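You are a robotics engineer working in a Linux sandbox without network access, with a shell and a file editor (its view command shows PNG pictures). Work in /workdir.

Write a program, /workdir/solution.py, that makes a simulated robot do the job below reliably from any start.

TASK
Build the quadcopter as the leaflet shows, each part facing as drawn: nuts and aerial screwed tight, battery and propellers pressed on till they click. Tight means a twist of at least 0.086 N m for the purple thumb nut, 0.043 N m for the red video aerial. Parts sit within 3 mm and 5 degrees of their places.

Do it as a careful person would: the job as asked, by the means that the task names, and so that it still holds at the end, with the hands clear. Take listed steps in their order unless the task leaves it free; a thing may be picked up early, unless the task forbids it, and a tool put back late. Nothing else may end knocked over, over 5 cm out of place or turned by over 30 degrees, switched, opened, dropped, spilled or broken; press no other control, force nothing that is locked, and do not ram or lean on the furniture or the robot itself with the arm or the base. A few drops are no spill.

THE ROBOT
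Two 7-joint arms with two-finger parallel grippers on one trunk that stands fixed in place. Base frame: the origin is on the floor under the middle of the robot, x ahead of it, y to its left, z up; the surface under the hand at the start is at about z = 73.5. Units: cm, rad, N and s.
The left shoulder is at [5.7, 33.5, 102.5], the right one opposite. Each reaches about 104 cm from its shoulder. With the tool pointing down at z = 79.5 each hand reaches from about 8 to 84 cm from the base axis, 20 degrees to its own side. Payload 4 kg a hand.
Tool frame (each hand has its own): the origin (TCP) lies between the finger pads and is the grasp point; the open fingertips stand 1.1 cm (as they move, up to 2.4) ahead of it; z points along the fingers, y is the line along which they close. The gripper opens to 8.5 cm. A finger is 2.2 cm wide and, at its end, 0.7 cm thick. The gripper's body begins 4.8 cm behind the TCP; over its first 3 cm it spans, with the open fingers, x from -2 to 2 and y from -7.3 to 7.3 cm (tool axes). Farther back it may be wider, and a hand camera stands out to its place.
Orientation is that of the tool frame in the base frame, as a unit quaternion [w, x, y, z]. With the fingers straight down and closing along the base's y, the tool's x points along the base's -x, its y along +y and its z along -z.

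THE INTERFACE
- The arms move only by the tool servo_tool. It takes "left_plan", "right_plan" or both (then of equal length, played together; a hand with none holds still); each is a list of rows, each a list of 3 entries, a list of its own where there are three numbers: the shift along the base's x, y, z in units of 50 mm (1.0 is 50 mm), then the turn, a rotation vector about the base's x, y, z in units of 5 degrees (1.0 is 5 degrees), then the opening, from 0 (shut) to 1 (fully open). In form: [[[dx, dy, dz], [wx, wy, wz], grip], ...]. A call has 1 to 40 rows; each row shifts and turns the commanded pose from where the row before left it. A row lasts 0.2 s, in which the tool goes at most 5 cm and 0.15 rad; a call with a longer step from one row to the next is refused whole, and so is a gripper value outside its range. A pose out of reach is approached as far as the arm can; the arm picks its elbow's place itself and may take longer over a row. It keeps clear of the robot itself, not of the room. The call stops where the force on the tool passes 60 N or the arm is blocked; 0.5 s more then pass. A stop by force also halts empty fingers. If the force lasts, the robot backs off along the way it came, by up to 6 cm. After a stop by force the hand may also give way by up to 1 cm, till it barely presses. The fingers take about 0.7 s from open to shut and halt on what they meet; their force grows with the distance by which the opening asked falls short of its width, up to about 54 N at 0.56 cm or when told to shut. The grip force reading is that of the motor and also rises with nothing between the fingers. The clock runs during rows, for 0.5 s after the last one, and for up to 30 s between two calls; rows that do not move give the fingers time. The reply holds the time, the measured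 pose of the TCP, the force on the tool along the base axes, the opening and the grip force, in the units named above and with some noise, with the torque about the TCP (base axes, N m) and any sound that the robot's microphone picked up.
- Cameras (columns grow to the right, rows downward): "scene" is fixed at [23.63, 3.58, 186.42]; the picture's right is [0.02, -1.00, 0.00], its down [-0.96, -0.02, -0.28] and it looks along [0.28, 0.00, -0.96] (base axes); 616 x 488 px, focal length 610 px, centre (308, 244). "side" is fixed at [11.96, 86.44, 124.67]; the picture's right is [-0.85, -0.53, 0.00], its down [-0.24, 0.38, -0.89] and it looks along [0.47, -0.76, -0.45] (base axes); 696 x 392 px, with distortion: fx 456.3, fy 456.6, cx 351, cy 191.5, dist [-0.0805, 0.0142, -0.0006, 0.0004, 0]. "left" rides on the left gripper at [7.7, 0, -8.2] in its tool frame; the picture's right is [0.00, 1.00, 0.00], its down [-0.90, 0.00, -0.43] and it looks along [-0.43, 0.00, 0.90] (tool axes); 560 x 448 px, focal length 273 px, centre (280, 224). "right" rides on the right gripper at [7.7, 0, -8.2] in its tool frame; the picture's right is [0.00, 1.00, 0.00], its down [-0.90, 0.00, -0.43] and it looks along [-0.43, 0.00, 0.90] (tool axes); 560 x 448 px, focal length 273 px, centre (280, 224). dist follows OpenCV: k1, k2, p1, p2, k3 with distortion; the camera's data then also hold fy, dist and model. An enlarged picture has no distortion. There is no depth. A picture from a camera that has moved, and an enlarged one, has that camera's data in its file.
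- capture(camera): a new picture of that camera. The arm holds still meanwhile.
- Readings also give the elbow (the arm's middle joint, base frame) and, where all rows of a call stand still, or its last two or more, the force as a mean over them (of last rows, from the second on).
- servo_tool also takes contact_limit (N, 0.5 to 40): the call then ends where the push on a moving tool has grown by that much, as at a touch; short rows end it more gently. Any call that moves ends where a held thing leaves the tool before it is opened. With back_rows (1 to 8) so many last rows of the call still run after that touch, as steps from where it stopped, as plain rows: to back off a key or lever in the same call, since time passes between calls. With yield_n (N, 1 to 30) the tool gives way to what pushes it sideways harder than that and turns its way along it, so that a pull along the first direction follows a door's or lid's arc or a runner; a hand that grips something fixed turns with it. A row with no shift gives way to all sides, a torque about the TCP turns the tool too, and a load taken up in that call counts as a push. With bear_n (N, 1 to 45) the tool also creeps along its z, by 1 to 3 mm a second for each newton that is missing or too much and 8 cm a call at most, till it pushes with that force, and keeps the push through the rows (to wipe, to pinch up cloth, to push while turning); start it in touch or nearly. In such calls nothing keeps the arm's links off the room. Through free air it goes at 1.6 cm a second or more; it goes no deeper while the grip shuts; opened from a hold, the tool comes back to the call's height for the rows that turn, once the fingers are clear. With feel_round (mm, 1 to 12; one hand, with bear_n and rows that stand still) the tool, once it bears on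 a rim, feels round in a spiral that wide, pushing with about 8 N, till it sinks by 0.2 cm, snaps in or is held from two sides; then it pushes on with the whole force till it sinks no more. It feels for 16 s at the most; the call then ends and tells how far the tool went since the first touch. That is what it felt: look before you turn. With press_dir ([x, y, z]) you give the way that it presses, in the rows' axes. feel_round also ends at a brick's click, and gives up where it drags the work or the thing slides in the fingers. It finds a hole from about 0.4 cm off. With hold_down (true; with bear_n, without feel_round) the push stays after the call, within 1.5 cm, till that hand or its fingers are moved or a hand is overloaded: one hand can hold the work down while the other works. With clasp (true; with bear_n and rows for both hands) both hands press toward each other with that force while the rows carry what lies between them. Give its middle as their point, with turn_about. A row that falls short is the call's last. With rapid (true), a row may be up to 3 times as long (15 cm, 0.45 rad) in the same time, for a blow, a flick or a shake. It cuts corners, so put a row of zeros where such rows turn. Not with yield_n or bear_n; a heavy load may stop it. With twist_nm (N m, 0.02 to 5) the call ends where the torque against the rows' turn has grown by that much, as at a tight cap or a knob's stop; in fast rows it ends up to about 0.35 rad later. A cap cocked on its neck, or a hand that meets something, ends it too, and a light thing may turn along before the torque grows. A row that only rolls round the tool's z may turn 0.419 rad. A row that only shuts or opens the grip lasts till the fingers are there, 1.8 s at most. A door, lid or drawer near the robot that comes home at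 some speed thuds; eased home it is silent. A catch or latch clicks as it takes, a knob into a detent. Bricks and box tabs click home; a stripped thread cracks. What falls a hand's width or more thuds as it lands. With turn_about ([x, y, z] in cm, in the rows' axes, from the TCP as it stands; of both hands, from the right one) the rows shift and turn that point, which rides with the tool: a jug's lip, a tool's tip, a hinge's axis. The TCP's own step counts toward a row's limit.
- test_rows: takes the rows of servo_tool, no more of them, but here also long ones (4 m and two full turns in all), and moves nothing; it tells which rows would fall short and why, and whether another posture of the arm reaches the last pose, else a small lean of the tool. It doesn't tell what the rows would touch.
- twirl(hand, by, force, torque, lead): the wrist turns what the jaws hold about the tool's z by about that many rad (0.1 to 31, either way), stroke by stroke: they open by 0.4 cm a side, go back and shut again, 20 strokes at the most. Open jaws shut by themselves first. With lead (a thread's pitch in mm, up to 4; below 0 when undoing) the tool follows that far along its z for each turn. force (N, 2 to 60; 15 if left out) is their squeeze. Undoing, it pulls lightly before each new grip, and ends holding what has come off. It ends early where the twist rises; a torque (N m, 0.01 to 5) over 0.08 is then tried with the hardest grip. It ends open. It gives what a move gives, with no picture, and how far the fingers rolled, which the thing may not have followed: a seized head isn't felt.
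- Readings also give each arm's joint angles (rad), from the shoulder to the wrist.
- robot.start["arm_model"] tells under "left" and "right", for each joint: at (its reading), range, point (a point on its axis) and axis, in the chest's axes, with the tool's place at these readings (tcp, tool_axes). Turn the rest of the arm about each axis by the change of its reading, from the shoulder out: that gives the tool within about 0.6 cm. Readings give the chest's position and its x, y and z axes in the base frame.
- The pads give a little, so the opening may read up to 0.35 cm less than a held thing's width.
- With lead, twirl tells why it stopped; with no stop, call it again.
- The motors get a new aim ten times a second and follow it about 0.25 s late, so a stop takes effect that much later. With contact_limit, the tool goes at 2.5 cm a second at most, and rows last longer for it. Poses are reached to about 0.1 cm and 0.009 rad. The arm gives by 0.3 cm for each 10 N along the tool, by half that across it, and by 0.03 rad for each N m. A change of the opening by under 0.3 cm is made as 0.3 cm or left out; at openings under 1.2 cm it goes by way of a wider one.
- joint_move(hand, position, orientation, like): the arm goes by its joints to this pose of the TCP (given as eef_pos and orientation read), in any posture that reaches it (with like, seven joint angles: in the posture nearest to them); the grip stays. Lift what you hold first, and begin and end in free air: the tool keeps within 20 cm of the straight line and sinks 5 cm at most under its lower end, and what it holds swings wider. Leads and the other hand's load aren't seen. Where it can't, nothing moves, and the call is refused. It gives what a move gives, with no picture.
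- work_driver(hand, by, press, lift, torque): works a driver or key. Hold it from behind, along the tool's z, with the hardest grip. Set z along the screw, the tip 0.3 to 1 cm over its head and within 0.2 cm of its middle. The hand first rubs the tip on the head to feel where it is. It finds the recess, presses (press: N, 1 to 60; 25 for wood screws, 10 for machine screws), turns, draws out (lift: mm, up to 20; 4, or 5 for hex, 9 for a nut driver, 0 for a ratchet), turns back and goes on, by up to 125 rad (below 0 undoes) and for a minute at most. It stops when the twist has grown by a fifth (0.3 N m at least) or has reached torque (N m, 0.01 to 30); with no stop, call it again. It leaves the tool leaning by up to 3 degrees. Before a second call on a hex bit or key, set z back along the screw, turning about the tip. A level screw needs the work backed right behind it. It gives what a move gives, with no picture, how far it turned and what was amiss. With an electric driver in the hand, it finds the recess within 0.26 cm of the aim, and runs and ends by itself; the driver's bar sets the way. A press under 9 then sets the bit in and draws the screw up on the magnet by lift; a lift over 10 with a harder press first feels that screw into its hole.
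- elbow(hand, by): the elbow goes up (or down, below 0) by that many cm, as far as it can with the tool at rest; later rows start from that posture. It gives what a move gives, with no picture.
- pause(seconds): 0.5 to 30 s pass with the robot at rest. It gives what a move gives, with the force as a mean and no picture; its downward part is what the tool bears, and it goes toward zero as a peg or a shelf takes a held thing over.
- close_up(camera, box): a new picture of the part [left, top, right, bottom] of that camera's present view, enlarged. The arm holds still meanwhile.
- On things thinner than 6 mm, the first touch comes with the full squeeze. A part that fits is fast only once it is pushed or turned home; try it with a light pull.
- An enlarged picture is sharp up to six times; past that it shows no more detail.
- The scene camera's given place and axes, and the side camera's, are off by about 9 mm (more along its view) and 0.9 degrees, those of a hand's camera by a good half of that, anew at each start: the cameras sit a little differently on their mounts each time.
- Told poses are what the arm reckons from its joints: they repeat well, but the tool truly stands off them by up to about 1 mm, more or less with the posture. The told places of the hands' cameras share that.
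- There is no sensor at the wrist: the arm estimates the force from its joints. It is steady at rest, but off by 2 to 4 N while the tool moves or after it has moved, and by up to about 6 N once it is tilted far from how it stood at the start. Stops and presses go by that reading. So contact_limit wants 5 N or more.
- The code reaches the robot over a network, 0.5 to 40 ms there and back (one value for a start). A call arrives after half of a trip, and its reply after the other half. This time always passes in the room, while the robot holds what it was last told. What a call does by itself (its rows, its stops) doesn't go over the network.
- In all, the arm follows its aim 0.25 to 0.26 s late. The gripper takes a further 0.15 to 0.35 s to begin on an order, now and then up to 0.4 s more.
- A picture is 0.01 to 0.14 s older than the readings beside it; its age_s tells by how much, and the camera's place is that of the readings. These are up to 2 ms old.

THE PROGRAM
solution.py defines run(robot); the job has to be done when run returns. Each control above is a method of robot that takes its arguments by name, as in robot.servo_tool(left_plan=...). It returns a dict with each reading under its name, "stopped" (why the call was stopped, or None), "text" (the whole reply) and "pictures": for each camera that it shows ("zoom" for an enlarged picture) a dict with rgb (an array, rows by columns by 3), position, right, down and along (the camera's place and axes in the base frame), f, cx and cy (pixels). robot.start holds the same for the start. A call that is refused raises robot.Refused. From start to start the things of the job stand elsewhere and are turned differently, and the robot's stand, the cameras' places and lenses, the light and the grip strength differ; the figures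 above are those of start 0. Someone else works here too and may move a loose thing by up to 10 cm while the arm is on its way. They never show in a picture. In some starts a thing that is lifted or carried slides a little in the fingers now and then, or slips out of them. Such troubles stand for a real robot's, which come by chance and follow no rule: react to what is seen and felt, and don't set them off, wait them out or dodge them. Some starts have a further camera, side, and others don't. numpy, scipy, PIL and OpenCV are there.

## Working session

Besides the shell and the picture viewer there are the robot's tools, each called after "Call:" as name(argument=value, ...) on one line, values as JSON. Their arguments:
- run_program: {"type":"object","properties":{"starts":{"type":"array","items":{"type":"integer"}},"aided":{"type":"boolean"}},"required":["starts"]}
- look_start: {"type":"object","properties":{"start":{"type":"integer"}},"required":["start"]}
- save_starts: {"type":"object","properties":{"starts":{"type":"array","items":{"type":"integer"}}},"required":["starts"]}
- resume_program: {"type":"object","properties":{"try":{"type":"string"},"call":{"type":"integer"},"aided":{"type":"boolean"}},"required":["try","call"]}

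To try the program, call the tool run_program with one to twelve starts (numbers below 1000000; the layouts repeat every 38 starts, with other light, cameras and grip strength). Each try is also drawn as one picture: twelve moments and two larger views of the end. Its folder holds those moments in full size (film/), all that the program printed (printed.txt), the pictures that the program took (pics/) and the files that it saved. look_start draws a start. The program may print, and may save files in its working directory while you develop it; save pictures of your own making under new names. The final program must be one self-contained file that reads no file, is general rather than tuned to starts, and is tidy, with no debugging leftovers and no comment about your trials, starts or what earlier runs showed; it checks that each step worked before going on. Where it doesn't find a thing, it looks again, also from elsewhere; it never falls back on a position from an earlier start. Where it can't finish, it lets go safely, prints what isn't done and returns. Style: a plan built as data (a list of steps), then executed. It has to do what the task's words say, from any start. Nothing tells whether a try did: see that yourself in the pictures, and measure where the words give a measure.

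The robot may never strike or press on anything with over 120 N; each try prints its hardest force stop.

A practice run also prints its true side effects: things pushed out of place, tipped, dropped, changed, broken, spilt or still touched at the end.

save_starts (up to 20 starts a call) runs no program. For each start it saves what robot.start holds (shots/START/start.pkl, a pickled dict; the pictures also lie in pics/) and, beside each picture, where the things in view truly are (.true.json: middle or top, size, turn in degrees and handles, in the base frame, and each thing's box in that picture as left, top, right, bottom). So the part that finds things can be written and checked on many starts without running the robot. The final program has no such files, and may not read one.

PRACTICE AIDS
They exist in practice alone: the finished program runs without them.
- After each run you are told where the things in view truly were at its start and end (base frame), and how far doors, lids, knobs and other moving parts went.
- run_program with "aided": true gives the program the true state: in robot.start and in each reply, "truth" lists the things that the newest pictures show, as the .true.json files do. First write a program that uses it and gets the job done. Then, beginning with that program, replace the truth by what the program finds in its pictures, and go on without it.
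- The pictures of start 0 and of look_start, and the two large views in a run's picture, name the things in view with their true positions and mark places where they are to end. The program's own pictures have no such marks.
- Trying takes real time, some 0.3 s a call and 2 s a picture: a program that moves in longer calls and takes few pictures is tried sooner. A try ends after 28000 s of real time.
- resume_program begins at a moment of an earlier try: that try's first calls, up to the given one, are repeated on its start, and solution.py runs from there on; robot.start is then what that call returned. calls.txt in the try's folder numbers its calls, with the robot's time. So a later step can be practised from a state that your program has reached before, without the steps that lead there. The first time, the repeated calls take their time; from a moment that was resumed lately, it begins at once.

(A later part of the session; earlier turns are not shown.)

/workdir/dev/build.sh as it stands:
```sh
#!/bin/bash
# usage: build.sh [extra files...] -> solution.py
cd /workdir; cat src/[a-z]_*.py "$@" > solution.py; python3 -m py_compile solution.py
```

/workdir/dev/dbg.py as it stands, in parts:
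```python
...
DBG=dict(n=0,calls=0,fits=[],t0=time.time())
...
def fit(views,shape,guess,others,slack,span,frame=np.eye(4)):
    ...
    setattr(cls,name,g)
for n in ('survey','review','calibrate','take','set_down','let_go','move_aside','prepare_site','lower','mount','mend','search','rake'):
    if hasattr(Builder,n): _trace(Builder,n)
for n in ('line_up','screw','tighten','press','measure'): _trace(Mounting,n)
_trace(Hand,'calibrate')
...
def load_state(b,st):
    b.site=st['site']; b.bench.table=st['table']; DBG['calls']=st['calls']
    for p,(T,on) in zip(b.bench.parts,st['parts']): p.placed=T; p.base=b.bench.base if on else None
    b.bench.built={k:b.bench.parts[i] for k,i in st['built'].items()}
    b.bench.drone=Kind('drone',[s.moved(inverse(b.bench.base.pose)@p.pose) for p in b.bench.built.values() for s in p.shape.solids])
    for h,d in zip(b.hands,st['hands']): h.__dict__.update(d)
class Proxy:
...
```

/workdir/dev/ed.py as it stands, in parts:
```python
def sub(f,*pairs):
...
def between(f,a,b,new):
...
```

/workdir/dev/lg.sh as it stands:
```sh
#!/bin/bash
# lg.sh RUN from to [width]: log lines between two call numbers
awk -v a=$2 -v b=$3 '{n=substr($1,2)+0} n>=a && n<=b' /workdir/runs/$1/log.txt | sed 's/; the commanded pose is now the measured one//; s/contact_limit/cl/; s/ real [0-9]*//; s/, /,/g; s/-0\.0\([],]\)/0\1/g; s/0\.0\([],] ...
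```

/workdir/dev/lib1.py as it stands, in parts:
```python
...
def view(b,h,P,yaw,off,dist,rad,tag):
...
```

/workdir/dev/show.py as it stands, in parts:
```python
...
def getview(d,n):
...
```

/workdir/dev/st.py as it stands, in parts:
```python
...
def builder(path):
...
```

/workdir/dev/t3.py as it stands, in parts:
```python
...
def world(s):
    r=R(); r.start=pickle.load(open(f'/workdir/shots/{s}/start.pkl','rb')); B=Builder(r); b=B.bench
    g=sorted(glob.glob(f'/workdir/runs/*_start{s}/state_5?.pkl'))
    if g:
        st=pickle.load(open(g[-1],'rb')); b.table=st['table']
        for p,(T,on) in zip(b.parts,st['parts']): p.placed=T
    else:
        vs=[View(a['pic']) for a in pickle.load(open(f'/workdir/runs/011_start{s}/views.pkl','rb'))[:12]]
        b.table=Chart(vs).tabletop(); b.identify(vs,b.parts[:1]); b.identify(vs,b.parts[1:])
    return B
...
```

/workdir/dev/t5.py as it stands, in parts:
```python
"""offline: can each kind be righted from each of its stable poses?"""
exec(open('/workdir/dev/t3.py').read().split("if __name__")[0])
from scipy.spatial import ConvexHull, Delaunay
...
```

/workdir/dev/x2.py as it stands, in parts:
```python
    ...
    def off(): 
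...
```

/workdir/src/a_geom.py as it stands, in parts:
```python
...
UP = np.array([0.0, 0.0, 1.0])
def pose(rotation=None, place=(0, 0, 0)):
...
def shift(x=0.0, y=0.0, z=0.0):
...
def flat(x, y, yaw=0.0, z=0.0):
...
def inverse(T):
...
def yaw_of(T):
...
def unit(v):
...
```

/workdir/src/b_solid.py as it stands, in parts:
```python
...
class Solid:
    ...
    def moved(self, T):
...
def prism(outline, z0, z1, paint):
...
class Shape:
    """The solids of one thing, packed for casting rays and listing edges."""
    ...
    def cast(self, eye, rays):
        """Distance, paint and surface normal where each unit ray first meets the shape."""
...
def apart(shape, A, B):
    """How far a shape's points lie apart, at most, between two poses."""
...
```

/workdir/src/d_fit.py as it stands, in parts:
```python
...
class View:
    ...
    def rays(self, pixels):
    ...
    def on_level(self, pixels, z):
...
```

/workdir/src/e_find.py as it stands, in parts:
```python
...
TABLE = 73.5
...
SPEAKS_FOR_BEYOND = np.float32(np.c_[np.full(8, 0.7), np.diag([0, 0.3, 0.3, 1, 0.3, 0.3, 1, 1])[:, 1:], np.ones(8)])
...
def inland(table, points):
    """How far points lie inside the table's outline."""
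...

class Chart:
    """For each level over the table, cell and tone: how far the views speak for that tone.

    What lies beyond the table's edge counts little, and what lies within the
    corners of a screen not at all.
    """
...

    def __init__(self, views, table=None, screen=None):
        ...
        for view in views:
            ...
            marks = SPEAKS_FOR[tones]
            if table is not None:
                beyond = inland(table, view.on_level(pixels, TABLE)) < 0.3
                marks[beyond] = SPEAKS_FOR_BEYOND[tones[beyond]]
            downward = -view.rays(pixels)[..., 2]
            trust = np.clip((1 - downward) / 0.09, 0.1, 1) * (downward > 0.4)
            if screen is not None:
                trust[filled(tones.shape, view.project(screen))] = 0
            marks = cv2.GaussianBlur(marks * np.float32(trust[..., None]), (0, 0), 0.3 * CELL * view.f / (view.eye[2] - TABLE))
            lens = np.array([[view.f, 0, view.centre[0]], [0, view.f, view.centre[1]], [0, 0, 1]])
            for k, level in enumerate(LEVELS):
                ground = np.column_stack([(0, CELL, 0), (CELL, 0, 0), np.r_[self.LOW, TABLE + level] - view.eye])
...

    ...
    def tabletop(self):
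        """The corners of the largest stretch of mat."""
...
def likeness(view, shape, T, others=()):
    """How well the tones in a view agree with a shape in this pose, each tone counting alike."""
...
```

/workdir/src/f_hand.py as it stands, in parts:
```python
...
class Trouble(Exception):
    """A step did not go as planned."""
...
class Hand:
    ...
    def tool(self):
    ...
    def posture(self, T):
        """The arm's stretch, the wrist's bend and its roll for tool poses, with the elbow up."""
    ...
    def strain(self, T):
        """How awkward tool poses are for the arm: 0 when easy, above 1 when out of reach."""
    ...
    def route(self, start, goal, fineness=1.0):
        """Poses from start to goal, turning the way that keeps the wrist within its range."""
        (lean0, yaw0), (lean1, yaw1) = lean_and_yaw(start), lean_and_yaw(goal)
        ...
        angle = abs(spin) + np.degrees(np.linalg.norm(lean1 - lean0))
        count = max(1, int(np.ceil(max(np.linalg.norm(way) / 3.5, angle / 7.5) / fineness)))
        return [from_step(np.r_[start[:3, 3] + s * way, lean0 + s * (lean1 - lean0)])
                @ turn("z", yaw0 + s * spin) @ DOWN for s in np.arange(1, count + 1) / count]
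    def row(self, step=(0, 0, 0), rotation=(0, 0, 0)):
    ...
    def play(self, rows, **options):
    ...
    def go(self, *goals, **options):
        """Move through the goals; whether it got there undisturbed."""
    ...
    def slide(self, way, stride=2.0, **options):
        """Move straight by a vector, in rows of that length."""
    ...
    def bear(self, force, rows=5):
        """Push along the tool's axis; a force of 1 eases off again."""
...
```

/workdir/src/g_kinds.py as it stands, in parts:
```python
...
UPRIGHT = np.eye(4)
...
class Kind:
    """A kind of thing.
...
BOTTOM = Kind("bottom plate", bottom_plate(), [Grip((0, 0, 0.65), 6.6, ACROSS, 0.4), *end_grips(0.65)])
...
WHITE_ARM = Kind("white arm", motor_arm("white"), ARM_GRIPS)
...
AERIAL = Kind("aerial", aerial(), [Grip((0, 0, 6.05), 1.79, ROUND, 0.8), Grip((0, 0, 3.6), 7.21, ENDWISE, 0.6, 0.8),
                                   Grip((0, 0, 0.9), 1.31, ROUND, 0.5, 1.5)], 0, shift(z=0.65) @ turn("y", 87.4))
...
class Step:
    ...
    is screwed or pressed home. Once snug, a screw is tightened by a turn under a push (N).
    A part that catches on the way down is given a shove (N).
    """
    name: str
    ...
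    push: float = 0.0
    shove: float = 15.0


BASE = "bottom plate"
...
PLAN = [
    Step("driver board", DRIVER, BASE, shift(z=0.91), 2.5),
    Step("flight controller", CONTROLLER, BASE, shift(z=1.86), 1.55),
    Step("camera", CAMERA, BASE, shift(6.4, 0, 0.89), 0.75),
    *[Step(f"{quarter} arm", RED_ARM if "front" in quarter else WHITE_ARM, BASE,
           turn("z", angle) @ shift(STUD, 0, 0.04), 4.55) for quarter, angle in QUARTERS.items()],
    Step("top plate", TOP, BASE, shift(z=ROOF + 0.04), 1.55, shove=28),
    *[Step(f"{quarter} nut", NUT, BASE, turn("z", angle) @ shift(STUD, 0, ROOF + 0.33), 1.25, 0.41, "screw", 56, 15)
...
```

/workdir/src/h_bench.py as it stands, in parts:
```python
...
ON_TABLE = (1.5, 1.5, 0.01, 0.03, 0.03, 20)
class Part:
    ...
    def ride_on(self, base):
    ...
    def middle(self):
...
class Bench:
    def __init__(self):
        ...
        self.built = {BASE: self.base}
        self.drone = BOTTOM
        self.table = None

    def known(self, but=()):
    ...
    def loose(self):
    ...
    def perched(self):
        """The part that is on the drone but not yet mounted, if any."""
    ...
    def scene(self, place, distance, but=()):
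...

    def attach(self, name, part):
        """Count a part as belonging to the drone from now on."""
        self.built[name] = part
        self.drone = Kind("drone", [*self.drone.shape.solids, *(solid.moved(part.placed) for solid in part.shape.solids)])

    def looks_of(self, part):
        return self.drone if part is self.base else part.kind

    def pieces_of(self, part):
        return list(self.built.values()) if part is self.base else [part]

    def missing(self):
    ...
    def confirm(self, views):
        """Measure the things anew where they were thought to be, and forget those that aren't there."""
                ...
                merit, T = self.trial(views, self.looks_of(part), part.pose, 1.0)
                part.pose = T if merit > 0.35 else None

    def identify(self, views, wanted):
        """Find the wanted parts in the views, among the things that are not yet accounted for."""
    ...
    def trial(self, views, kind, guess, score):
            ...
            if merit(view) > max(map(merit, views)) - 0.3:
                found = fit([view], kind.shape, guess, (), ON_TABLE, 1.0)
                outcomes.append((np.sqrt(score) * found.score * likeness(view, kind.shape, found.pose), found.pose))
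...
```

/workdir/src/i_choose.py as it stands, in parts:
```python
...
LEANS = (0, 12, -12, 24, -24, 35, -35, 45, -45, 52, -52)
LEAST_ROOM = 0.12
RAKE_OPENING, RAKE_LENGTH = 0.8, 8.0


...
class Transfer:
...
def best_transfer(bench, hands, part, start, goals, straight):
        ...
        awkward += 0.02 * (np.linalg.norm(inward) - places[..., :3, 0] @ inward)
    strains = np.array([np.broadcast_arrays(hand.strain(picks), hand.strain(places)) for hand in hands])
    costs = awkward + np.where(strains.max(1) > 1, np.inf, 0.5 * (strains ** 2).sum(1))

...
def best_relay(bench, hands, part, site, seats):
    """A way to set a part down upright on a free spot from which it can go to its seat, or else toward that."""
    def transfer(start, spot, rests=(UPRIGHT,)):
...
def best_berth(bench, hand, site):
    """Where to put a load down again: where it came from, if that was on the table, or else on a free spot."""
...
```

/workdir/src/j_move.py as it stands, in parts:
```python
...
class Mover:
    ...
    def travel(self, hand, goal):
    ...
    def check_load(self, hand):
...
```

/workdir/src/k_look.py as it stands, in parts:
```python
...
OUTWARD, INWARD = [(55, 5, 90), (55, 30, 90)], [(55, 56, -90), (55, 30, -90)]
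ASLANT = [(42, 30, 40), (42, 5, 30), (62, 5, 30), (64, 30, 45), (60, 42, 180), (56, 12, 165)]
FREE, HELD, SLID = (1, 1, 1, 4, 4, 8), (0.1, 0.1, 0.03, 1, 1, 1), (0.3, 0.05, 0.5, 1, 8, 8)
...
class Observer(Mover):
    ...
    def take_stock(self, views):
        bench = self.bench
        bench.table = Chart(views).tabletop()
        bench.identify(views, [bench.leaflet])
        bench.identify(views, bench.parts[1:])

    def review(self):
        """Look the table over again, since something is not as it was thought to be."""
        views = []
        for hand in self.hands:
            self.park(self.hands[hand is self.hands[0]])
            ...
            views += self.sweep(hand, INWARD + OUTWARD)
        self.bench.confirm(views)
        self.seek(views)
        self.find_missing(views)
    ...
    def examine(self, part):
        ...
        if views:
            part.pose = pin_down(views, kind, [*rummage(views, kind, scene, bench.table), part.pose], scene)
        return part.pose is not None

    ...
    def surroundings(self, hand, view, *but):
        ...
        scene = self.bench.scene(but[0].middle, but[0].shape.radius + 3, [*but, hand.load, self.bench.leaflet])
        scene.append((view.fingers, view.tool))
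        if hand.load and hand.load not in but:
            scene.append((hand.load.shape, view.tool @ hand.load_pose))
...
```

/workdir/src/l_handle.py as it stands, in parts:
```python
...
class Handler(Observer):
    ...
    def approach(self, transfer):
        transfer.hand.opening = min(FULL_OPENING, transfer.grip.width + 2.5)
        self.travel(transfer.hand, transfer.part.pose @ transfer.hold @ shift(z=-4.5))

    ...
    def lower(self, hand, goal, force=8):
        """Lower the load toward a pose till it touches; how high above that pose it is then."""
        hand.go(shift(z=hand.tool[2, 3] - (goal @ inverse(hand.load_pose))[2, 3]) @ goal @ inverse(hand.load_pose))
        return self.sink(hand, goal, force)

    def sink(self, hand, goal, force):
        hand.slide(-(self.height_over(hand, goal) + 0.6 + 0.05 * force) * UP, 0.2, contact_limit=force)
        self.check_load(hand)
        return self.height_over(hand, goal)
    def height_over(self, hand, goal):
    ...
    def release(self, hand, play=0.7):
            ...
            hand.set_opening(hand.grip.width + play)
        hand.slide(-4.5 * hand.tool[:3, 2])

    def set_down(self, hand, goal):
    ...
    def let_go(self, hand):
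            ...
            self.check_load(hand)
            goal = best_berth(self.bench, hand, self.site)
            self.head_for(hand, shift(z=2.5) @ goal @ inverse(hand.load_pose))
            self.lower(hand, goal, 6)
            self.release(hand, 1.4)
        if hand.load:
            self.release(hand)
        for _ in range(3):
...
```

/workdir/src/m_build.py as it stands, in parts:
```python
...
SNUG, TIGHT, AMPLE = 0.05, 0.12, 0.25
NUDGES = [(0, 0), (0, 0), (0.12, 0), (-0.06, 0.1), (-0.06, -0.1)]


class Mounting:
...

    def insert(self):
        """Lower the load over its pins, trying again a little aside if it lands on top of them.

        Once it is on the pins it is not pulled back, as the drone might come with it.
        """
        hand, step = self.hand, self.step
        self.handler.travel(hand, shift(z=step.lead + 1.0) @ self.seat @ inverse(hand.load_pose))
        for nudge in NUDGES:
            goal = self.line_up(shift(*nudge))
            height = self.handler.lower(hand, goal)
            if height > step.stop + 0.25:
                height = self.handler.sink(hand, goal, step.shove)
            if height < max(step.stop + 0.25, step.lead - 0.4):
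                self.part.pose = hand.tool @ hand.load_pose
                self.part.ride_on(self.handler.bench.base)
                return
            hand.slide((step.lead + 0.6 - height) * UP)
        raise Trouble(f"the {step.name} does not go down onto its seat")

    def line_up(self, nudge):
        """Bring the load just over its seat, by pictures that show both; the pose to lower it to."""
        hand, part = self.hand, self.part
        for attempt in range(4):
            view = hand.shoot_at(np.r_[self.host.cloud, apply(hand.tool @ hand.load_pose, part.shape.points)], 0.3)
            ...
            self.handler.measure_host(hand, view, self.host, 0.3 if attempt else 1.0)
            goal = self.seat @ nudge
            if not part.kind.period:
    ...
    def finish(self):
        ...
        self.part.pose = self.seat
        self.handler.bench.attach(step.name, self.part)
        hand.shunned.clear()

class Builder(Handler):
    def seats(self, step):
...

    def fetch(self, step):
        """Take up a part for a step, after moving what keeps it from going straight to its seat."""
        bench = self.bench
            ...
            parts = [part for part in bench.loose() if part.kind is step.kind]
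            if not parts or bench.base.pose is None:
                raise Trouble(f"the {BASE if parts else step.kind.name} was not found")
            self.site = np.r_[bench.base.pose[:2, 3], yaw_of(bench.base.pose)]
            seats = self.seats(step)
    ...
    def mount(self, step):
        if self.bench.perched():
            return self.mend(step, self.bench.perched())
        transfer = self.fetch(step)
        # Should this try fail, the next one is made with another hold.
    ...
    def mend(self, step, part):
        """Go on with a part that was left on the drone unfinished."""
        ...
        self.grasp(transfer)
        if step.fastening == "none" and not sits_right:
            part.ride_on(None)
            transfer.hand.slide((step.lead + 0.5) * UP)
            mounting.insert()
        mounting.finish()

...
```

Call:
resume_program(try="028_start1", call=241)

```text
start 1: the program ran to its end; ended at 636 s after 175 calls; force stops 0; side effects: quad top is still touched; picture: runs/029_start1/film.png
truly, at the start (base frame, cm): drone bottom plate middle [56.3, -1.7, 76.2], turned 3.0 degrees; blue motor driver board middle [56.0, 15.3, 74.1], turned -79.0 degrees; purple flight controller middle [76.0, 9.5, 74.1], turned -152.0 degrees; small drone camera middle [46.7, -1.1, 74.8], turned 156.0 degrees; drone top plate middle [50.1, 48.9, 74.1], turned 22.0 degrees; red motor arm middle [40.8, 20.7, 76.0], turned -52.0 degrees; red motor arm middle [51.6, 26.9, 76.0], turned 86.0 degrees; white motor arm middle [70.0, 3.1, 76.0], turned 180.0 degrees; white motor arm middle [61.4, 29.3, 76.0], turned -63.0 degrees; purple thumb nut middle [71.2, 40.3, 74.4], turned -115.0 degrees; purple thumb nut middle [71.2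, 15.7, 74.4], turned -130.0 degrees; purple thumb nut middle [39.3, 40.7, 74.4], turned -10.0 degrees; purple thumb nut middle [44.1, 35.8, 74.4], turned 18.0 degrees; red video aerial middle [79.2, -3.9, 74.3], turned -8.0 degrees; grey flight battery middle [76.5, -15.1, 75.0], turned 38.0 degrees; yellow propeller middle [45.9, -19.0, 74.6], turned -66.0 degrees
truly, at the end (base frame, cm): drone bottom plate middle [52.9, -3.9, 76.2], turned 20.0 degrees; blue motor driver board middle [52.6, -3.0, 75.0], turned 20.0 degrees; purple flight controller middle [52.9, -3.7, 76.0], turned 20.0 degrees; small drone camera middle [55.3, -10.4, 75.7], turned 20.0 degrees; drone top plate middle [53.0, -4.0, 80.0], turned 20.0 degrees; red motor arm middle [61.0, -7.7, 76.0], turned -26.0 degrees; red motor arm middle [49.0, -12.0, 76.0], turned -114.0 degrees; white motor arm middle [44.7, 0.2, 76.0], turned 153.0 degrees; white motor arm middle [56.8, 4.3, 76.0], turned 63.0 degrees; purple thumb nut middle [71.2, 40.3, 74.4], turned -115.0 degrees; purple thumb nut middle [71.2, 15.7, 74.4], turned -130.0 degrees; purple thumb nut middle [39.3, 40.7, 74.4], turned -10.0 degrees; purple thumb nut middle [44.1, 35.8, 74.4], turned 18.0 degrees; red video aerial middle [79.2, -3.9, 74.3], turned -8.0 degrees; grey flight battery middle [76.5, -15.1, 75.0], turned 38.0 degrees; yellow propeller middle [62.0, -52.7, 74.6], turned -60.0 degrees
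```

```bash
cd /workdir; cut -c1-330 runs/029_start1/exp.txt | sed 's/, /,/g'
```

```text
0 -0.1,-0.1 (-0.04,-0.13,1.87,y0.10,t0.0) -> (-0.11,-0.09,1.27,y0.17,t0.0) F[0.9,2.0,-0.6] pic258 feel (0.01,0.04,0.06,y-0.56,t0.0) 18s chest axes: [[1.0,0.0,0.0001],[0.0,1.0,-0.0001],[-0.0001,0.0001,1.0]] upF-0.6
1 -0.1,0 (-0.15,0.04,1.90,y-0.10,t0.0) -> (-0.04,0.09,1.54,y-0.10,t0.0) F[0.8,1.9,0.8] pic267 feel (-0.05,-0.10,0.05,y-0.67,t0.0) 6s stopped in row 3 (left hand): it sank and bears again,or is held from two sides; the commanded pose is now the measured one upF-0.3
2 -0.1,0.1 (-0.10,0.04,1.99,y0.12,t0.0) -> (-0.03,0.10,1.49,y0.05,t0.0) F[0.9,0.8,-0.8] pic278 feel (-0.07,0.02,0.04,y-1.19,t0.0) 4s stopped in row 3 (left hand): it sank and bears again,or is held from two sides; the commanded pose is now the measured one upF0.4
3 0,-0.1 (-0.02,-0.07,1.80,y-0.03,t0.0) -> (-0.02,-0.09,1.54,y-0.03,t0.0) F[2.4,1.4,0.7] pic287 feel (0.06,0.09,0.06,y-1.75,t0.0) 4s stopped in row 3 (left hand): it sank and bears again,or is held from two sides; the commanded pose is now the measured one upF-1.8
4 0,0 (-0.02,0.03,1.95,y0.02,t0.0) -> (0.04,0.05,1.41,y-0.39,t0.0) F[1.5,1.5,0.8] pic296 feel (0.18,0.07,0.08,y-0.64,t0.0) 5s stopped in row 3 (left hand): it sank and bears again,or is held from two sides; the commanded pose is now the measured one upF-1.2
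5 0,0.1 (-0.00,0.03,1.84,y-0.05,t0.0) -> (0.01,0.06,1.40,y-0.21,t0.0) F[0.9,0.6,0.0] pic305 feel (0.04,-0.03,0.06,y0.78,t0.0) 6s stopped in row 3 (left hand): it sank and bears again,or is held from two sides; the commanded pose is now the measured one upF-0.8
6 0.1,-0.1 (0.14,-0.07,1.90,y0.19,t0.0) -> (0.15,-0.06,1.59,y0.19,t0.0) F[1.3,1.4,0.5] pic316 feel (-0.04,-0.13,0.02,y-0.48,t0.0) 7s stopped in row 3 (left hand): it sank and bears again,or is held from two sides; the commanded pose is now the measured one upF-1.0
7 0.1,0 (0.16,-0.06,1.86,y-0.23,t0.0) -> (0.14,-0.02,1.55,y-0.13,t0.0) F[0.2,0.3,1.2] pic325 feel (-0.21,-0.06,0.02,y-0.29,t0.0) 6s stopped in row 3 (left hand): it sank and bears again,or is held from two sides; the commanded pose is now the measured one upF-0.9
8 0.1,0.1 (0.08,0.13,1.83,y-0.08,t0.0) -> (0.12,0.14,1.54,y-0.08,t0.0) F[-0.8,2.2,0.1] pic334 feel (-0.05,0.14,0.09,y-0.66,t0.0) 9s stopped in row 3 (left hand): it sank and bears again,or is held from two sides; the commanded pose is now the measured one upF-0.5
9 -0.1,-0.1 (-0.06,-0.09,1.85,y-0.13,t0.0) -> (-0.03,-0.02,1.40,y-0.04,t0.0) F[0.1,1.7,0.9] pic343 wiggle (-0.07,-0.12,0.43,y-0.03,t0.0) 4s upF-0.3
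10 -0.1,0 (-0.08,-0.10,1.92,y0.01,t0.0) -> (-0.07,-0.05,1.57,y0.07,t0.0) F[1.8,2.1,-0.8] pic352 wiggle (-0.19,-0.09,0.05,y-0.25,t0.0) 4s upF-3.2
11 -0.1,0.1 (-0.13,0.03,1.92,y-0.20,t0.0) -> (-0.12,0.04,0.50,y0.06,t0.0) F[1.9,1.5,-0.6] upF1.0
12 0,-0.1 (-0.05,-0.16,2.00,y-0.13,t0.0) -> (-0.07,-0.06,1.44,y-0.13,t0.0) F[1.3,0.2,1.0] pic369 wiggle (-0.02,-0.05,1.41,y0.28,t0.0) 4s upF-0.3
13 0,0 (0.05,-0.00,1.87,y0.19,t0.0) -> (0.01,0.00,0.48,y0.19,t0.0) F[1.5,0.6,-0.1] upF-1.2
14 0,0.1 (-0.06,0.11,1.86,y-0.45,t0.0) -> (-0.05,0.02,1.40,y-0.13,t0.0) F[1.8,1.3,0.4] pic386 wiggle (-0.01,0.05,1.41,y-0.29,t0.0) 4s upF0.2
15 0.1,-0.1 (0.09,-0.10,1.87,y-0.18,t0.0) -> (0.16,-0.06,1.58,y-0.18,t0.0) F[0.5,2.1,0.7] pic395 wiggle (0.12,-0.03,1.59,y-0.18,t0.0) 4s upF-0.2
16 0.1,0 (0.10,0.02,1.93,y0.29,t0.0) -> (0.16,0.03,1.60,y0.29,t0.0) F[0.9,2.6,1.6] pic404 wiggle (0.25,0.06,1.61,y0.29,t0.0) 4s upF0.0
17 0.1,0.1 (0.11,0.02,1.95,y-0.18,t0.0) -> (0.16,0.08,1.59,y-0.18,t0.0) F[1.5,3.0,0.5] pic413 wiggle (0.23,0.15,1.58,y-0.19,t0.0) 4s upF-2.6
```

```bash
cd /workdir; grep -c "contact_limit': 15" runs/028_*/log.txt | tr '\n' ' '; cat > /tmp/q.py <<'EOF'
exec(open('/workdir/dev/st.py').read())
b=builder('/workdir/runs/028_start8/state_308.pkl'); h=b.hands[0]
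print(np.round(h.robot.start['arm_model']['left']['range'],2).tolist())
p=next(p for p in b.bench.parts if p.kind is AERIAL)
st=next(x for x in PLAN if x.kind is p.kind)
o=best_relay(b.bench,b.hands,p,b.site,b.seats(st))
for T in (p.pose@o.hold@shift(z=-4.5),p.pose@o.hold,o.goal@o.hold): print(T[:3,3].round(1),T[:3,2].round(2),np.round(h.posture(T),1),h.strain(T))
b=builder('/workdir/runs/028_start6/'+sorted(glob.glob('/workdir/runs/028_start6/state_8*'))[0].split('/')[-1])
EOF
python /tmp/q.py; dev/lg.sh 028_start6 838 848 200 | grep -v fit#; grep -A12 "TROUBLE matmul" runs/028_start6/log.txt | cut -c1-150 | tail -8;  dev/lg.sh 028_start6 520 520 200 | tail -12
```

```text
runs/028_start1/log.txt:0 runs/028_start11/log.txt:0 runs/028_start12/log.txt:0 runs/028_start13/log.txt:0 runs/028_start14/log.txt:0 runs/028_start22/log.txt:1 runs/028_start4/log.txt:0 runs/028_start5/log.txt:0 runs/028_start6/log.txt:0 runs/028_start7/log.txt:0 runs/028_start8/log.txt:0 runs/028_start9/log.txt:0 [[-3.05, 3.05], [-2.2, 2.2], [-3.05, 3.05], [0.03, 2.53], [-3.05, 3.05], [-2.04, 2.04], [-3.05, 3.05]]
[64.5 22.3 80. ] [-0.5  -0.29 -0.82] [  73.5  120.6 -142.8] 1.614137924055754
[62.2 21.  76.3] [-0.5  -0.29 -0.82] [  71.2  102.8 -148.3] 0.9166117671198037
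[56.2 17.5 80.3] [ 0.77  0.21 -0.61] [34.  49.9 -4.7] 0.12956795886996897
[838] l 1  t1570 p[48.06,3.94,82.7] e[-0.04,-0.04,-0.05] w1.56 F[0.4,-2.2,-0.8]
[840] l 1  t1571 p[48.25,3.84,82.74] e[-0.03,-0.11,-0.08] w1.56 F[-0.8,-3.4,-0.8]
[841] > lower left 
[842] l 1  t1572 p[48.29,3.81,82.89] e[0.08,-0.12,0.08] w1.56 F[-1.0,-1.8,0.8]
[843] l 14 {'cl': 8} t1574 p[48.22,3.87,81.59] e[0,0,0] w1.56 F[0.4,-1.6,1.6] stopped in row 10 (left hand): the force on the tool changed by as much as was asked; the commanded pose now lies on the r
[843] < lower 0.409
[844] l twirl {'hand': 'left','by': 2,'force': 15,'torque': 0.05,'lead': 0.7} t1582 p[48.24,3.89,81.57] e[0,0,0] w2.44 F[0.1,-0.6,-0.5] fingers rolled: 2.007 strokes: 2
[845] l 3  t1583 p[48.27,3.86,86.07] e[0.04,-0.01,0] w2.44 F[0.3,-0.4,-0.8]
[845] > measure
[846] < seated front right nut [0.01,0,-0.02] tilt 0.3 yaw 0.0
[846] STATE mount front right nut
[846] > mount rear left nut
[846] > move_aside thumb nut[78.1,36.8,74.4]
[846] > take thumb nut[78.1,36.8,74.4] left lean12/12 open3.0 cost1.05
[847] l 15  t1592 p[66.77,25.74,83.02] e[-10.41,-11.87,1.47] w4.03 F[-1.1,-1.9,-0.9] left hand out of reach,approached as far as the arm can: row 10 (row 10: joint 7 at its end (1 is at the shoulder);
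[848] l 5  t1593 p[66.84,25.75,83.01] e[-20.8,-23.73,2.93] w4.03 F[-1.8,-0.6,-0.3] left hand out of reach,approached as far as the arm can: row 1 (row 1: joint 7 at its end (1 is at the shoulder); sho
[848] TROUBLE the left hand fell short of its pose
[848] > let_go left
  File "solution.py", line 2280, in g
    r=f(self,*a); save_state(self,name+' '+(a[0].name if a else '')); return r
  File "solution.py", line 2245, in g
    r=f(self,*a,**k)
  File "solution.py", line 2134, in mount
    return self.mend(step, self.bench.perched())
           ~~~~~~~~~^^^^^^^^^^^^^^^^^^^^^^^^^^^^
  File "solution.py", line 2245, in g
[520]   fit#512 pin_down drone score 0.26 n2036 d[0.09,-0.03,-0.76] rot[0.5,-0.4,0.2]
[520]   fit#512 pin_down drone score 0.16 n4716 d[0.02,-0.1,-0.61] rot[0,0.7,0.7]
[520]   fit#512 pin_down drone score 0.10 n4670 d[-0.06,-0.54,-0.12] rot[-1.7,-0.2,0.3]
[520]   fit#512 pin_down drone score 0.13 n1995 d[0.19,0,-0.48] rot[0.4,-0.2,1.0]
[520] WORLD leaflet[85.2,3.3,7.0] bottom plateNone yellow propeller[40.1,-13.3,85.3] yellow propeller[59.8,-29.6,3.9] blue propeller[45.7,-32.7,7.1] blue propeller[67.9,-42.0,59.6] battery[68.7,-15.2,
[520] STATE review 
[520] > mount top plate
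[520] > mend top plate top plateNone
[520] TROUBLE matmul: Input operand 0 does not have enough dimensions (has 0,gufunc core with signature (n?,k),(k,m?)->(n?,m?) requires 1)
[520] Traceback (most recent call last):
[520] > let_go left
```

```bash
cd /workdir; dev/lg.sh 028_start7 227 241 130 | grep -v let_go; dev/lg.sh 028_start7 272 275 130 | grep -v "let_go\|WORLD"; echo; dev/lg.sh 028_start6 613 620 130 | grep -v let_go;  dev/lg.sh 028_start6 650 658 130 | grep -v "let_go\|WORLD" | uniq -w 30; echo;  dev/lg.sh 028_start11 88 95 130 | uniq -w 30
```

```text
[227] l 2  t366 p[43.08,51.12,78.68] e[-0.06,-0.03,0.04] w5.77 F[-0.2,-0.3,1.5]
[228] l 1 {'cl': 8} t368 p[43.08,51.16,76.12] e[-0.04,-0.01,0] w5.77 F[0.4,0,0.4]
[229] l 1  t370 p[43.07,51.16,76.14] e[-0.05,-0.01,0.02] w4.17 F[-0.1,-0.1,2.2]
[230]   fit#230 measure_grasp top plate score 0.98 n980 d[0.01,0.01,-0.04] rot[-0.1,0,0]
[231] l 1  t370 p[43.06,51.21,77.6] e[-0.07,0.05,-0.01] w4.17 F[0.8,-0.1,0.5]
[231] < take 1.0
[232] l 20  t376 p[50.28,1.99,82.62] e[-0.03,-0.05,0.03] w4.17 F[1.2,0.1,0.7]
[232] > line_up 
[233]   fit#233 measure_load top plate score 0.47 n960 d[0.19,0.01,-0.02] rot[0.1,-0.1,-0.4]
[233]   fit#233 measure_load top plate score 0.93 n964 d[-0.03,-0.02,-0.43] rot[-0.8,1.7,0.4]
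[233] TROUBLE the top plate has slid in the fingers
[234] l 1  t376 p[50.28,2.07,84.14] e[-0.04,0.03,0.06] w4.17 F[0.7,-0.5,0.7]
[235] l 18  t381 p[43.08,51.22,78.57] e[-0.04,0.1,-0.01] w4.17 F[0.9,-0.6,0.8]
[235] > lower left  
[236] l 1  t382 p[43.09,51.05,78.58] e[-0.04,0,0] w4.17 F[1.2,-0.4,0.7]
[237] l 17 {'cl': 6} t385 p[43.15,51.12,76.79] e[0,0,0] w4.17 F[1.0,1.2,1.2] stopped in row 12 (left hand): the force on the tool 
[237] < lower 0.656
[238] l 1  t386 p[43.15,51.12,76.79] e[0,0,0] w5.69 F[1.2,1.1,0.3]
[239] l 3  t387 p[43.13,51.09,81.32] e[-0.03,-0.03,0.03] w5.69 F[0,0.6,0]
[240] l 6  t389 p[43.06,51.07,91.52] e[-0.1,-0.05,0.05] w5.69 F[0.2,0.4,0.2]
[241] l 7  t391 p[38.08,53.98,105.5] e[-0.03,-0.07,0.05] w5.69 F[0.7,0.7,0.3]
[272] r 11  t446 p[37.9,-54.08,105.47] e[-0.07,-0.1,0.07] w8.5 F[-1.2,0.1,-1.0]
[273] l 26  t452 p[43.46,51.02,81.17] e[-0.02,-0.07,-0.13] w6.79 F[0.2,0.3,0.9]
[274]   fit#274 spot top plate score 0.40 n1159 d[-0.22,0.19,0] rot[0,0,0.1]
[274] TROUBLE the top plate is not where it was
[275] l 6  t454 p[43.57,51.07,91.53] e[0.02,0.01,-0.1] w6.79 F[0.6,0,0.9]

[613] r 1  t1202 p[50.01,-0.22,84.21] e[0.5,0.02,0.08] w4.16 F[-1.3,0.8,-1.9]
[614] r 11  t1205 p[42.09,25.77,79.1] e[0.48,0.03,0] w4.16 F[0.8,1.4,2.3]
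[614] > lower right  
[615] r 1  t1206 p[42.13,25.73,79.15] e[0.5,-0.01,0.05] w4.16 F[-0.9,1.1,0.5]
[616] r 17 {'cl': 6} t1209 p[42.09,25.67,76.53] e[0,0,0] w4.16 F[0.2,-0.2,1.4] stopped in row 17 (right hand): the force on the to
[616] < lower -0.149
[617] r 1  t1210 p[42.09,25.66,76.52] e[0,-0.01,-0.01] w5.64 F[0.9,0.1,0]
[618] r 3  t1212 p[41.95,25.35,80.97] e[0.03,0.04,-0.04] w5.64 F[0.2,1.0,-2.2]
[619] r 6  t1213 p[41.96,25.37,91.42] e[0.04,0.06,-0.12] w5.64 F[-0.6,1.0,-0.6]
[620] r 26  t1219 p[37.91,-54.11,105.55] e[-0.05,-0.06,-0.06] w5.64 F[0.2,2.4,-0.4]
[650] STATE review 
[650] > mount top plate
[650] > take top plate[42.2,26.4,74.4] right lean5/0 open5.7 cost0.16
[651] r 21  t1278 p[42.05,25.94,80.86] e[-0.07,0.22,0.1] w6.71 F[0,-0.2,-0.6]
[652]   fit#652 spot top plate score 0.58 n1138 d[-0.23,-0.44,0] rot[0,0,0.4]
[653] r 2  t1280 p[41.91,25.44,78.93] e[-0.09,0.17,0.11] w5.72 F[1.4,-0.2,0.1]
[654] r 1 {'cl': 8} t1282 p[42.06,25.69,76.44] e[-0.05,0.16,0.13] w5.72 F[1.1,0.6,0.8]
[655] r 1  t1283 p[42.05,25.7,76.47] e[-0.06,0.17,0.16] w4.21 F[0.2,0.3,0.2]
[656]   fit#656 measure_grasp top plate score 0.46 n936 d[-0.06,0.04,0] rot[-0.1,0,0]
[657] r 1  t1286 p[42.03,25.7,76.44] e[-0.06,0.17,0.16] w5.77 F[0.2,0.5,0.1]
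[658] r 2  t1286 p[41.77,25.24,81.35] e[-0.11,0.11,0.11] w5.77 F[0.4,0.1,-2.3]
[658] TROUBLE the fingers did not get hold of the top plate

[88] l 20  t179 p[38.01,54.09,105.52] e[-0.04,0.08,0.09] w7.36 F[1.4,0.2,1.0]
[89] r 23  t184 p[51.29,11.5,80.52] e[-0.08,0.02,-0.12] w6.44 F[1.2,1.0,1.2]
[90]   fit#90 spot driver board score 0.96 n1529 d[-0.14,-0.09,0] rot[0,0,0]
[91] r 2  t186 p[51.23,11.34,78.61] e[-0.1,-0.04,-0.05] w5.43 F[1.7,-2.0,0.7]
[92] r 1 {'cl': 8} t188 p[51.26,11.41,75.96] e[-0.08,-0.03,-0.13] w5.43 F[-0.1,0,0.7]
[93] r 1  t189 p[51.25,11.39,76.01] e[-0.09,-0.05,-0.08] w0.0 F[-0.1,0.2,0]
[94] r 1  t191 p[51.25,11.39,76.01] e[-0.09,-0.05,-0.08] w5.4 F[-0.3,0.2,-0.1]
[95] r 2  t192 p[51.22,11.33,81.08] e[-0.11,-0.12,-0.04] w5.43 F[1.1,0.6,-0.9]
[95] TROUBLE the fingers did not get hold of the driver board
[95] > let_go left
[95] > let_go right
```

```bash
cd /workdir; python dev/show1.py 028_start7:233 028_start7:274 028_start6:652 028_start6:656; dev/lg.sh 028_start7 242 272 130 | grep "fit#" | head -20;  dev/lg.sh 028_start6 621 650 130 | grep "fit#" | head
```

```text
(no output)
```

View /workdir/dev/m.png

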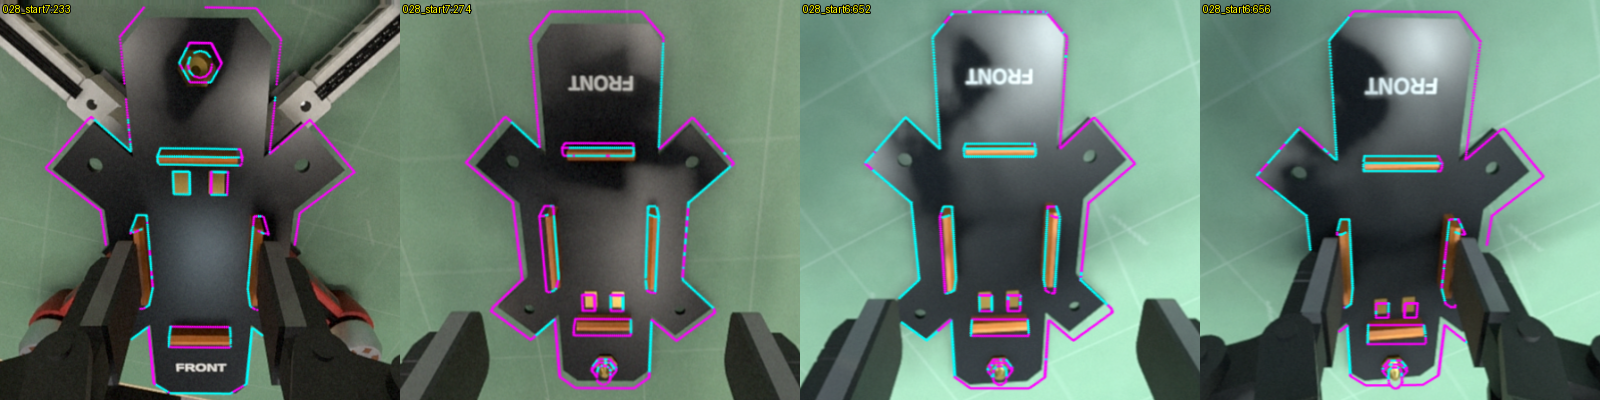

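```bash
cd /workdir; dev/snap.sh ctx5a >/dev/null 2>&1; cat dev/ed.py; cat > /tmp/e.py <<'EOF'
import sys; sys.path.insert(0,'/workdir/dev')
from ed import *
sub('src/e_find.py',
("""            if table is not None:
                beyond = inland(table, view.on_level(pixels, TABLE)) < 0.3
                marks[beyond] = SPEAKS_FOR_BEYOND[tones[beyond]]
            downward = -view.rays(pixels)[..., 2]
            trust = np.clip((1 - downward) / 0.09, 0.1, 1) * (downward > 0.4)
""","""            downward = -view.rays(pixels)[..., 2]
            trust = np.clip((1 - downward) / 0.09, 0.1, 1) * (downward > 0.4)
            if table is not None:
                beyond = inland(table, view.on_level(pixels, TABLE)) < 0.3
                marks[beyond] = SPEAKS_FOR_BEYOND[tones[beyond]]
                trust[beyond] = np.minimum(trust[beyond], 0.1)
"""),
("""class Chart:
""","""def floor_around(table):
    \"\"\"What shows beyond the table's edge, as a shape of unknown colour.\"\"\"
    outer = table + 25 * unit(table - table.mean(0))
    slabs = [cv2.convexHull(np.float32([table[k - 1], table[k], outer[k], outer[k - 1]]))[:, 0] for k in range(4)]
    return Shape([prism(slab, TABLE - 1, TABLE - 0.1, "unsure") for slab in slabs])


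class Chart:
"""))
sub('src/f_hand.py',
("""        count = max(1, int(np.ceil(max(np.linalg.norm(way) / 3.5, angle / 7.5) / fineness)))
""","""        descent = -way[2] * (goal[2, 3] < TABLE + 14)
        count = max(1, int(np.ceil(max(np.linalg.norm(way) / 3.5, angle / 7.5, descent / 1.2) / fineness)))
"""),
('''"""Poses from start to goal, turning the way that keeps the wrist within its range."""''',
 '''"""Poses from start to goal, turning the way that keeps the wrist within its range, and slow on the way down."""'''))
sub('src/g_kinds.py',
("""    A part that catches on the way down is given a shove (N).
""",""),("    shove: float = 15.0\n",""),(", 1.55, shove=28)",", 1.55)"))
sub('src/h_bench.py',
("""        self.drone = BOTTOM
        self.table = None
""","""        self.drone = self.whole = BOTTOM
        self.table, self.floor = None, None
"""),
("""    def attach(self, name, part):
        \"\"\"Count a part as belonging to the drone from now on.\"\"\"
        self.built[name] = part
        self.drone = Kind("drone", [*self.drone.shape.solids, *(solid.moved(part.placed) for solid in part.shape.solids)])

    def looks_of(self, part):
        return self.drone if part is self.base else part.kind

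    def pieces_of(self, part):
        return list(self.built.values()) if part is self.base else [part]
""","""    def remodel(self):
        \"\"\"Put together how the drone looks as far as it is built, and how with all that is on it.\"\"\"
        def joined(parts):
            return Kind("drone", [*BOTTOM.shape.solids,
                                  *(solid.moved(part.placed) for part in parts if part.base for solid in part.shape.solids)])
        self.drone = joined(self.built.values())
        self.whole = joined(self.parts) if self.perched() else self.drone

    def looks_of(self, part):
        return self.whole if part is self.base else part.kind

    def pieces_of(self, part):
        return [other for other in self.parts if part in (other, other.base)]
"""),
("part.pose = T if merit > 0.35 else None","part.pose = T if merit > (0.2 if part is self.base else 0.35) else None"),
("found = fit([view], kind.shape, guess, (), ON_TABLE, 1.0)","found = fit([view], kind.shape, guess, [self.floor], ON_TABLE, 1.0)"))
sub('src/i_choose.py',
("""    strains = np.array([np.broadcast_arrays(hand.strain(picks), hand.strain(places)) for hand in hands])
""","""    strains = np.array([np.broadcast_arrays(*(np.maximum(hand.strain(T), hand.strain(T @ STAND_OFF)) for T in (picks, places)))
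                        for hand in hands])
"""),
("LEAST_ROOM = 0.12\n","LEAST_ROOM = 0.12\nSTAND_OFF = shift(z=-4.5)\n"))
sub('src/k_look.py',
("ASLANT = [(42, 30, 40), (42, 5, 30), (62, 5, 30), (64, 30, 45), (60, 42, 180), (56, 12, 165)]",
 "ASLANT = [(29, 40, 0), (31, 12, 0), (58, 7, 30), (64, 30, 45), (60, 42, 180), (56, 12, 165)]"),
("""        bench.table = Chart(views).tabletop()
""","""        bench.table = Chart(views).tabletop()
        bench.floor = floor_around(bench.table), UPRIGHT
"""),
("""        self.bench.confirm(views)
""","""        self.bench.remodel()
        self.bench.confirm(views)
"""),
("part.pose], scene)\n","part.pose], [*scene, bench.floor])\n"),
("""        scene.append((view.fingers, view.tool))
""","""        scene += [(view.fingers, view.tool), self.bench.floor]
"""))
sub('src/l_handle.py',
("transfer.part.pose @ transfer.hold @ shift(z=-4.5))","transfer.part.pose @ transfer.hold @ STAND_OFF)"),
("""        return self.sink(hand, goal, force)

    def sink(self, hand, goal, force):
        hand.slide(-(self.height_over(hand, goal) + 0.6 + 0.05 * force) * UP, 0.2, contact_limit=force)
""","""        hand.slide(-(self.height_over(hand, goal) + 1.0) * UP, 0.2, contact_limit=force)
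"""),
("""        hand.slide(-4.5 * hand.tool[:3, 2])
""","""        hand.go(hand.tool @ STAND_OFF)
"""),
("""            goal = best_berth(self.bench, hand, self.site)
""","""            part, goal = hand.load, best_berth(self.bench, hand, self.site)
"""),
("""            self.release(hand, 1.4)
""","""            self.release(hand, 1.4)
            part.pose = goal
"""))
between('src/m_build.py','    def insert(self):','    def line_up(','''    def insert(self):
        """Lower the load over its pins. Once it is on them it is not pulled back, as the drone might come with it."""
        hand, step = self.hand, self.step
        self.handler.travel(hand, shift(z=step.lead + 1.0) @ self.seat @ inverse(hand.load_pose))
        for _ in range(4):
            height = self.settle(self.line_up())
            if height < max(step.stop + 0.25, step.lead - 0.4):
                self.part.pose = hand.tool @ hand.load_pose
                self.part.ride_on(self.handler.bench.base)
                return
            hand.slide((step.lead + 0.6 - height) * UP)
        raise Trouble(f"the {step.name} does not go down onto its seat")

    def settle(self, goal):
        """Lower the load, feeling round with a light push if it catches; how high above the goal it is then."""
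        hand = self.hand
        if self.handler.lower(hand, goal) > self.step.stop + 0.25:
            hand.play([hand.row()] * 3, bear_n=7, feel_round=2)
            hand.bear(1)
            self.handler.check_load(hand)
        return self.handler.height_over(hand, goal)

''')
sub('src/m_build.py',
("NUDGES = [(0, 0), (0, 0), (0.12, 0), (-0.06, 0.1), (-0.06, -0.1)]\n",""),
("def line_up(self, nudge):","def line_up(self):"),("goal = self.seat @ nudge","goal = self.seat"),
("""        self.handler.bench.attach(step.name, self.part)
""","""        self.handler.bench.built[step.name] = self.part
        self.handler.bench.remodel()
"""),
("""            if not parts or bench.base.pose is None:
                raise Trouble(f"the {BASE if parts else step.kind.name} was not found")
""","""            if not parts:
                raise Trouble(f"the {step.kind.name} was not found")
"""),
("""        if self.bench.perched():
            return self.mend(step, self.bench.perched())
""","""        bench = self.bench
        if bench.base.pose is None:
            raise Trouble(f"the {BASE} was not found")
        for part in bench.loose():
            if part.kind is step.kind and self.is_on_pins(step, part):
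                part.ride_on(bench.base)
        if bench.perched():
            return self.mend(step, bench.perched())
"""),
("""    def fetch(self, step):
""","""    def is_on_pins(self, step, part):
        \"\"\"Whether a part has fallen right onto its place.\"\"\"
        offsets = (inverse(seat) @ part.pose for seat in self.seats(step))
        return any(apart(part.shape, off, shift(z=off[2, 3])) < 0.8 and -0.3 < off[2, 3] < step.lead for off in offsets)

    def fetch(self, step):
"""),
("""        if step.fastening == "none" and not sits_right:
            part.ride_on(None)
            transfer.hand.slide((step.lead + 0.5) * UP)
            mounting.insert()
""","""        if not sits_right:
            mounting.settle(mounting.seat)
"""))
sub('dev/dbg.py',
("    b.site=st['site']; b.bench.table=st['table']; DBG","    b.site=st['site']; b.bench.table=st['table']; b.bench.floor=floor_around(st['table']),UPRIGHT; DBG"),
("    b.bench.drone=Kind('drone',[s.moved(inverse(b.bench.base.pose)@p.pose) for p in b.bench.built.values() for s in p.shape.solids])\n","    b.bench.remodel()\n"),
("'mend','search','rake')","'mend','examine','rake')"),("('line_up','screw'","('line_up','settle','screw'"))
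sub('dev/st.py',("b.bench.table=st['table']\n","b.bench.table=st['table']; b.bench.floor=floor_around(st['table']),UPRIGHT\n"),
("    b.bench.drone=Kind('drone',[s.moved(inverse(b.bench.base.pose)@p.pose) for p in b.bench.built.values() for s in p.shape.solids])\n","    b.bench.remodel()\n"))
sub('dev/t3.py',("b.table=Chart(vs).tabletop(); ","b.table=Chart(vs).tabletop(); b.floor=floor_around(b.table),UPRIGHT; "))
EOF
python /tmp/e.py && dev/build.sh && cat > /tmp/q.py <<'EOF'
exec(open('/workdir/dev/st.py').read())
exec(open('/workdir/dev/show.py').read().split("exec(open('/workdir/dev/lib.py').read())")[1].split("if __name__")[0])
b=builder('/workdir/runs/028_start4/state_408.pkl'); d='/workdir/runs/028_start4'
print(b.bench.table.round(1), b.bench.floor[0].cast(np.array([30,40,120.]),unit(np.array([[-5,0,-46.],[5,0,-46]]))))
for ns in ([322,323,325,326,328,329,331,332],[322,323,325,326,328,329,331,332,362,363,365,366,368,369,371,372,374,375,377,378]):
    vs=[getview(d,n) for n in ns]; m=b.bench.missing(); b.bench.identify(vs,m); print(m[0].pose is not None and (m[0].middle,yaw_of(m[0].pose)))
    m[0].pose=None
g=flat(32,40.7,-103,TABLE)@shift(-WHITE_ARM.shape.middle[0])
for n in (322,332,363):
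    v=getview(d,n); print(n,[ (round(fit([v],WHITE_ARM.shape,g,o,ON_TABLE,1.0).score,2)) for o in ([],[b.bench.floor])],likeness(v,WHITE_ARM.shape,g))
EOF
python /tmp/q.py
```

```text
def sub(f,*pairs):
    p='/workdir/src/'+f; s=open(p).read()
    for a,b in pairs:
        assert s.count(a)==1,(f,a,s.count(a))
        s=s.replace(a,b)
    open(p,'w').write(s)
def between(f,a,b,new):
    p='/workdir/src/'+f; s=open(p).read()
    i=s.index(a); j=s.index(b,i) if b else len(s)
    open(p,'w').write(s[:i]+new+s[j:])
[[-3.05, 3.05], [-2.2, 2.2], [-3.05, 3.05], [0.03, 2.53], [-3.05, 3.05], [-2.04, 2.04], [-3.05, 3.05]]
[64.5 22.3 80. ] [-0.5  -0.29 -0.82] [  73.5  120.6 -142.8] 1.614137924055754
[62.2 21.  76.3] [-0.5  -0.29 -0.82] [  71.2  102.8 -148.3] 0.9166117671198037
[56.2 17.5 80.3] [ 0.77  0.21 -0.61] [34.  49.9 -4.7] 0.12956795886996897Traceback (most recent call last):
  File "/tmp/e.py", line 3, in <module>
    sub('src/e_find.py',
    ~~~^^^^^^^^^^^^^^^^^
    ("""            if table is not None:
    ^^^^^^^^^^^^^^^^^^^^^^^^^^^^^^^^^^^^^
    ...<19 lines>...
    class Chart:
    ^^^^^^^^^^^^
    """))
    ^^^^^
  File "/workdir/dev/ed.py", line 2, in sub
    p='/workdir/src/'+f; s=open(p).read()
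                           ~~~~^^^
FileNotFoundError: [Errno 2] No such file or directory: '/workdir/src/src/e_find.py'
```

```bash
cd /workdir; sed -i "s#p='/workdir/src/'+f;#p='/workdir/'+(f if '/' in f else 'src/'+f);#" dev/ed.py; python /tmp/e.py && dev/build.sh; cat > /tmp/q.py <<'EOF'
exec(open('/workdir/dev/st.py').read())
import os
exec(open('/workdir/dev/show.py').read().split("exec(open('/workdir/dev/lib.py').read())")[1].split("if __name__")[0])
b=builder('/workdir/runs/028_start4/state_408.pkl'); d='/workdir/runs/028_start4'
print(b.bench.table.round(1), b.bench.floor[0].cast(np.array([30,40,120.]),unit(np.array([[-5,0,-46.],[5,0,-46]]))))
for ns in ([322,323,325,326,328,329,331,332],[322,323,325,326,328,329,331,332,362,363,365,366,368,369,371,372,374,375,377,378]):
    vs=[getview(d,n) for n in ns]; m=b.bench.missing(); b.bench.identify(vs,m); print(m[0].pose is not None and (m[0].middle,yaw_of(m[0].pose)))
    m[0].pose=None
g=flat(32,40.7,-103,TABLE)@shift(-WHITE_ARM.shape.middle[0])
for n in (322,332,363):
    v=getview(d,n); print(n,[ (round(fit([v],WHITE_ARM.shape,g,o,ON_TABLE,1.0).score,2)) for o in ([],[b.bench.floor])],likeness(v,WHITE_ARM.shape,g))
EOF
python /tmp/q.py
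```

```text
[[ 31.8 -64.2]
 [ 31.8  64.5]
 [102.3  64.5]
 [102.3 -64.2]] (array([46.87447522,         inf]), array([11,  0]), array([[-5.02728209e-16,  0.00000000e+00,  1.00000000e+00],
       [ 0.00000000e+00,  0.00000000e+00,  0.00000000e+00]]))
False
False
322 [0.97, 0.98] 0.6656717607918309
332 [0.93, 0.98] 0.6596905415871805
363 [0.91, 0.96] 0.7334721710163089
```

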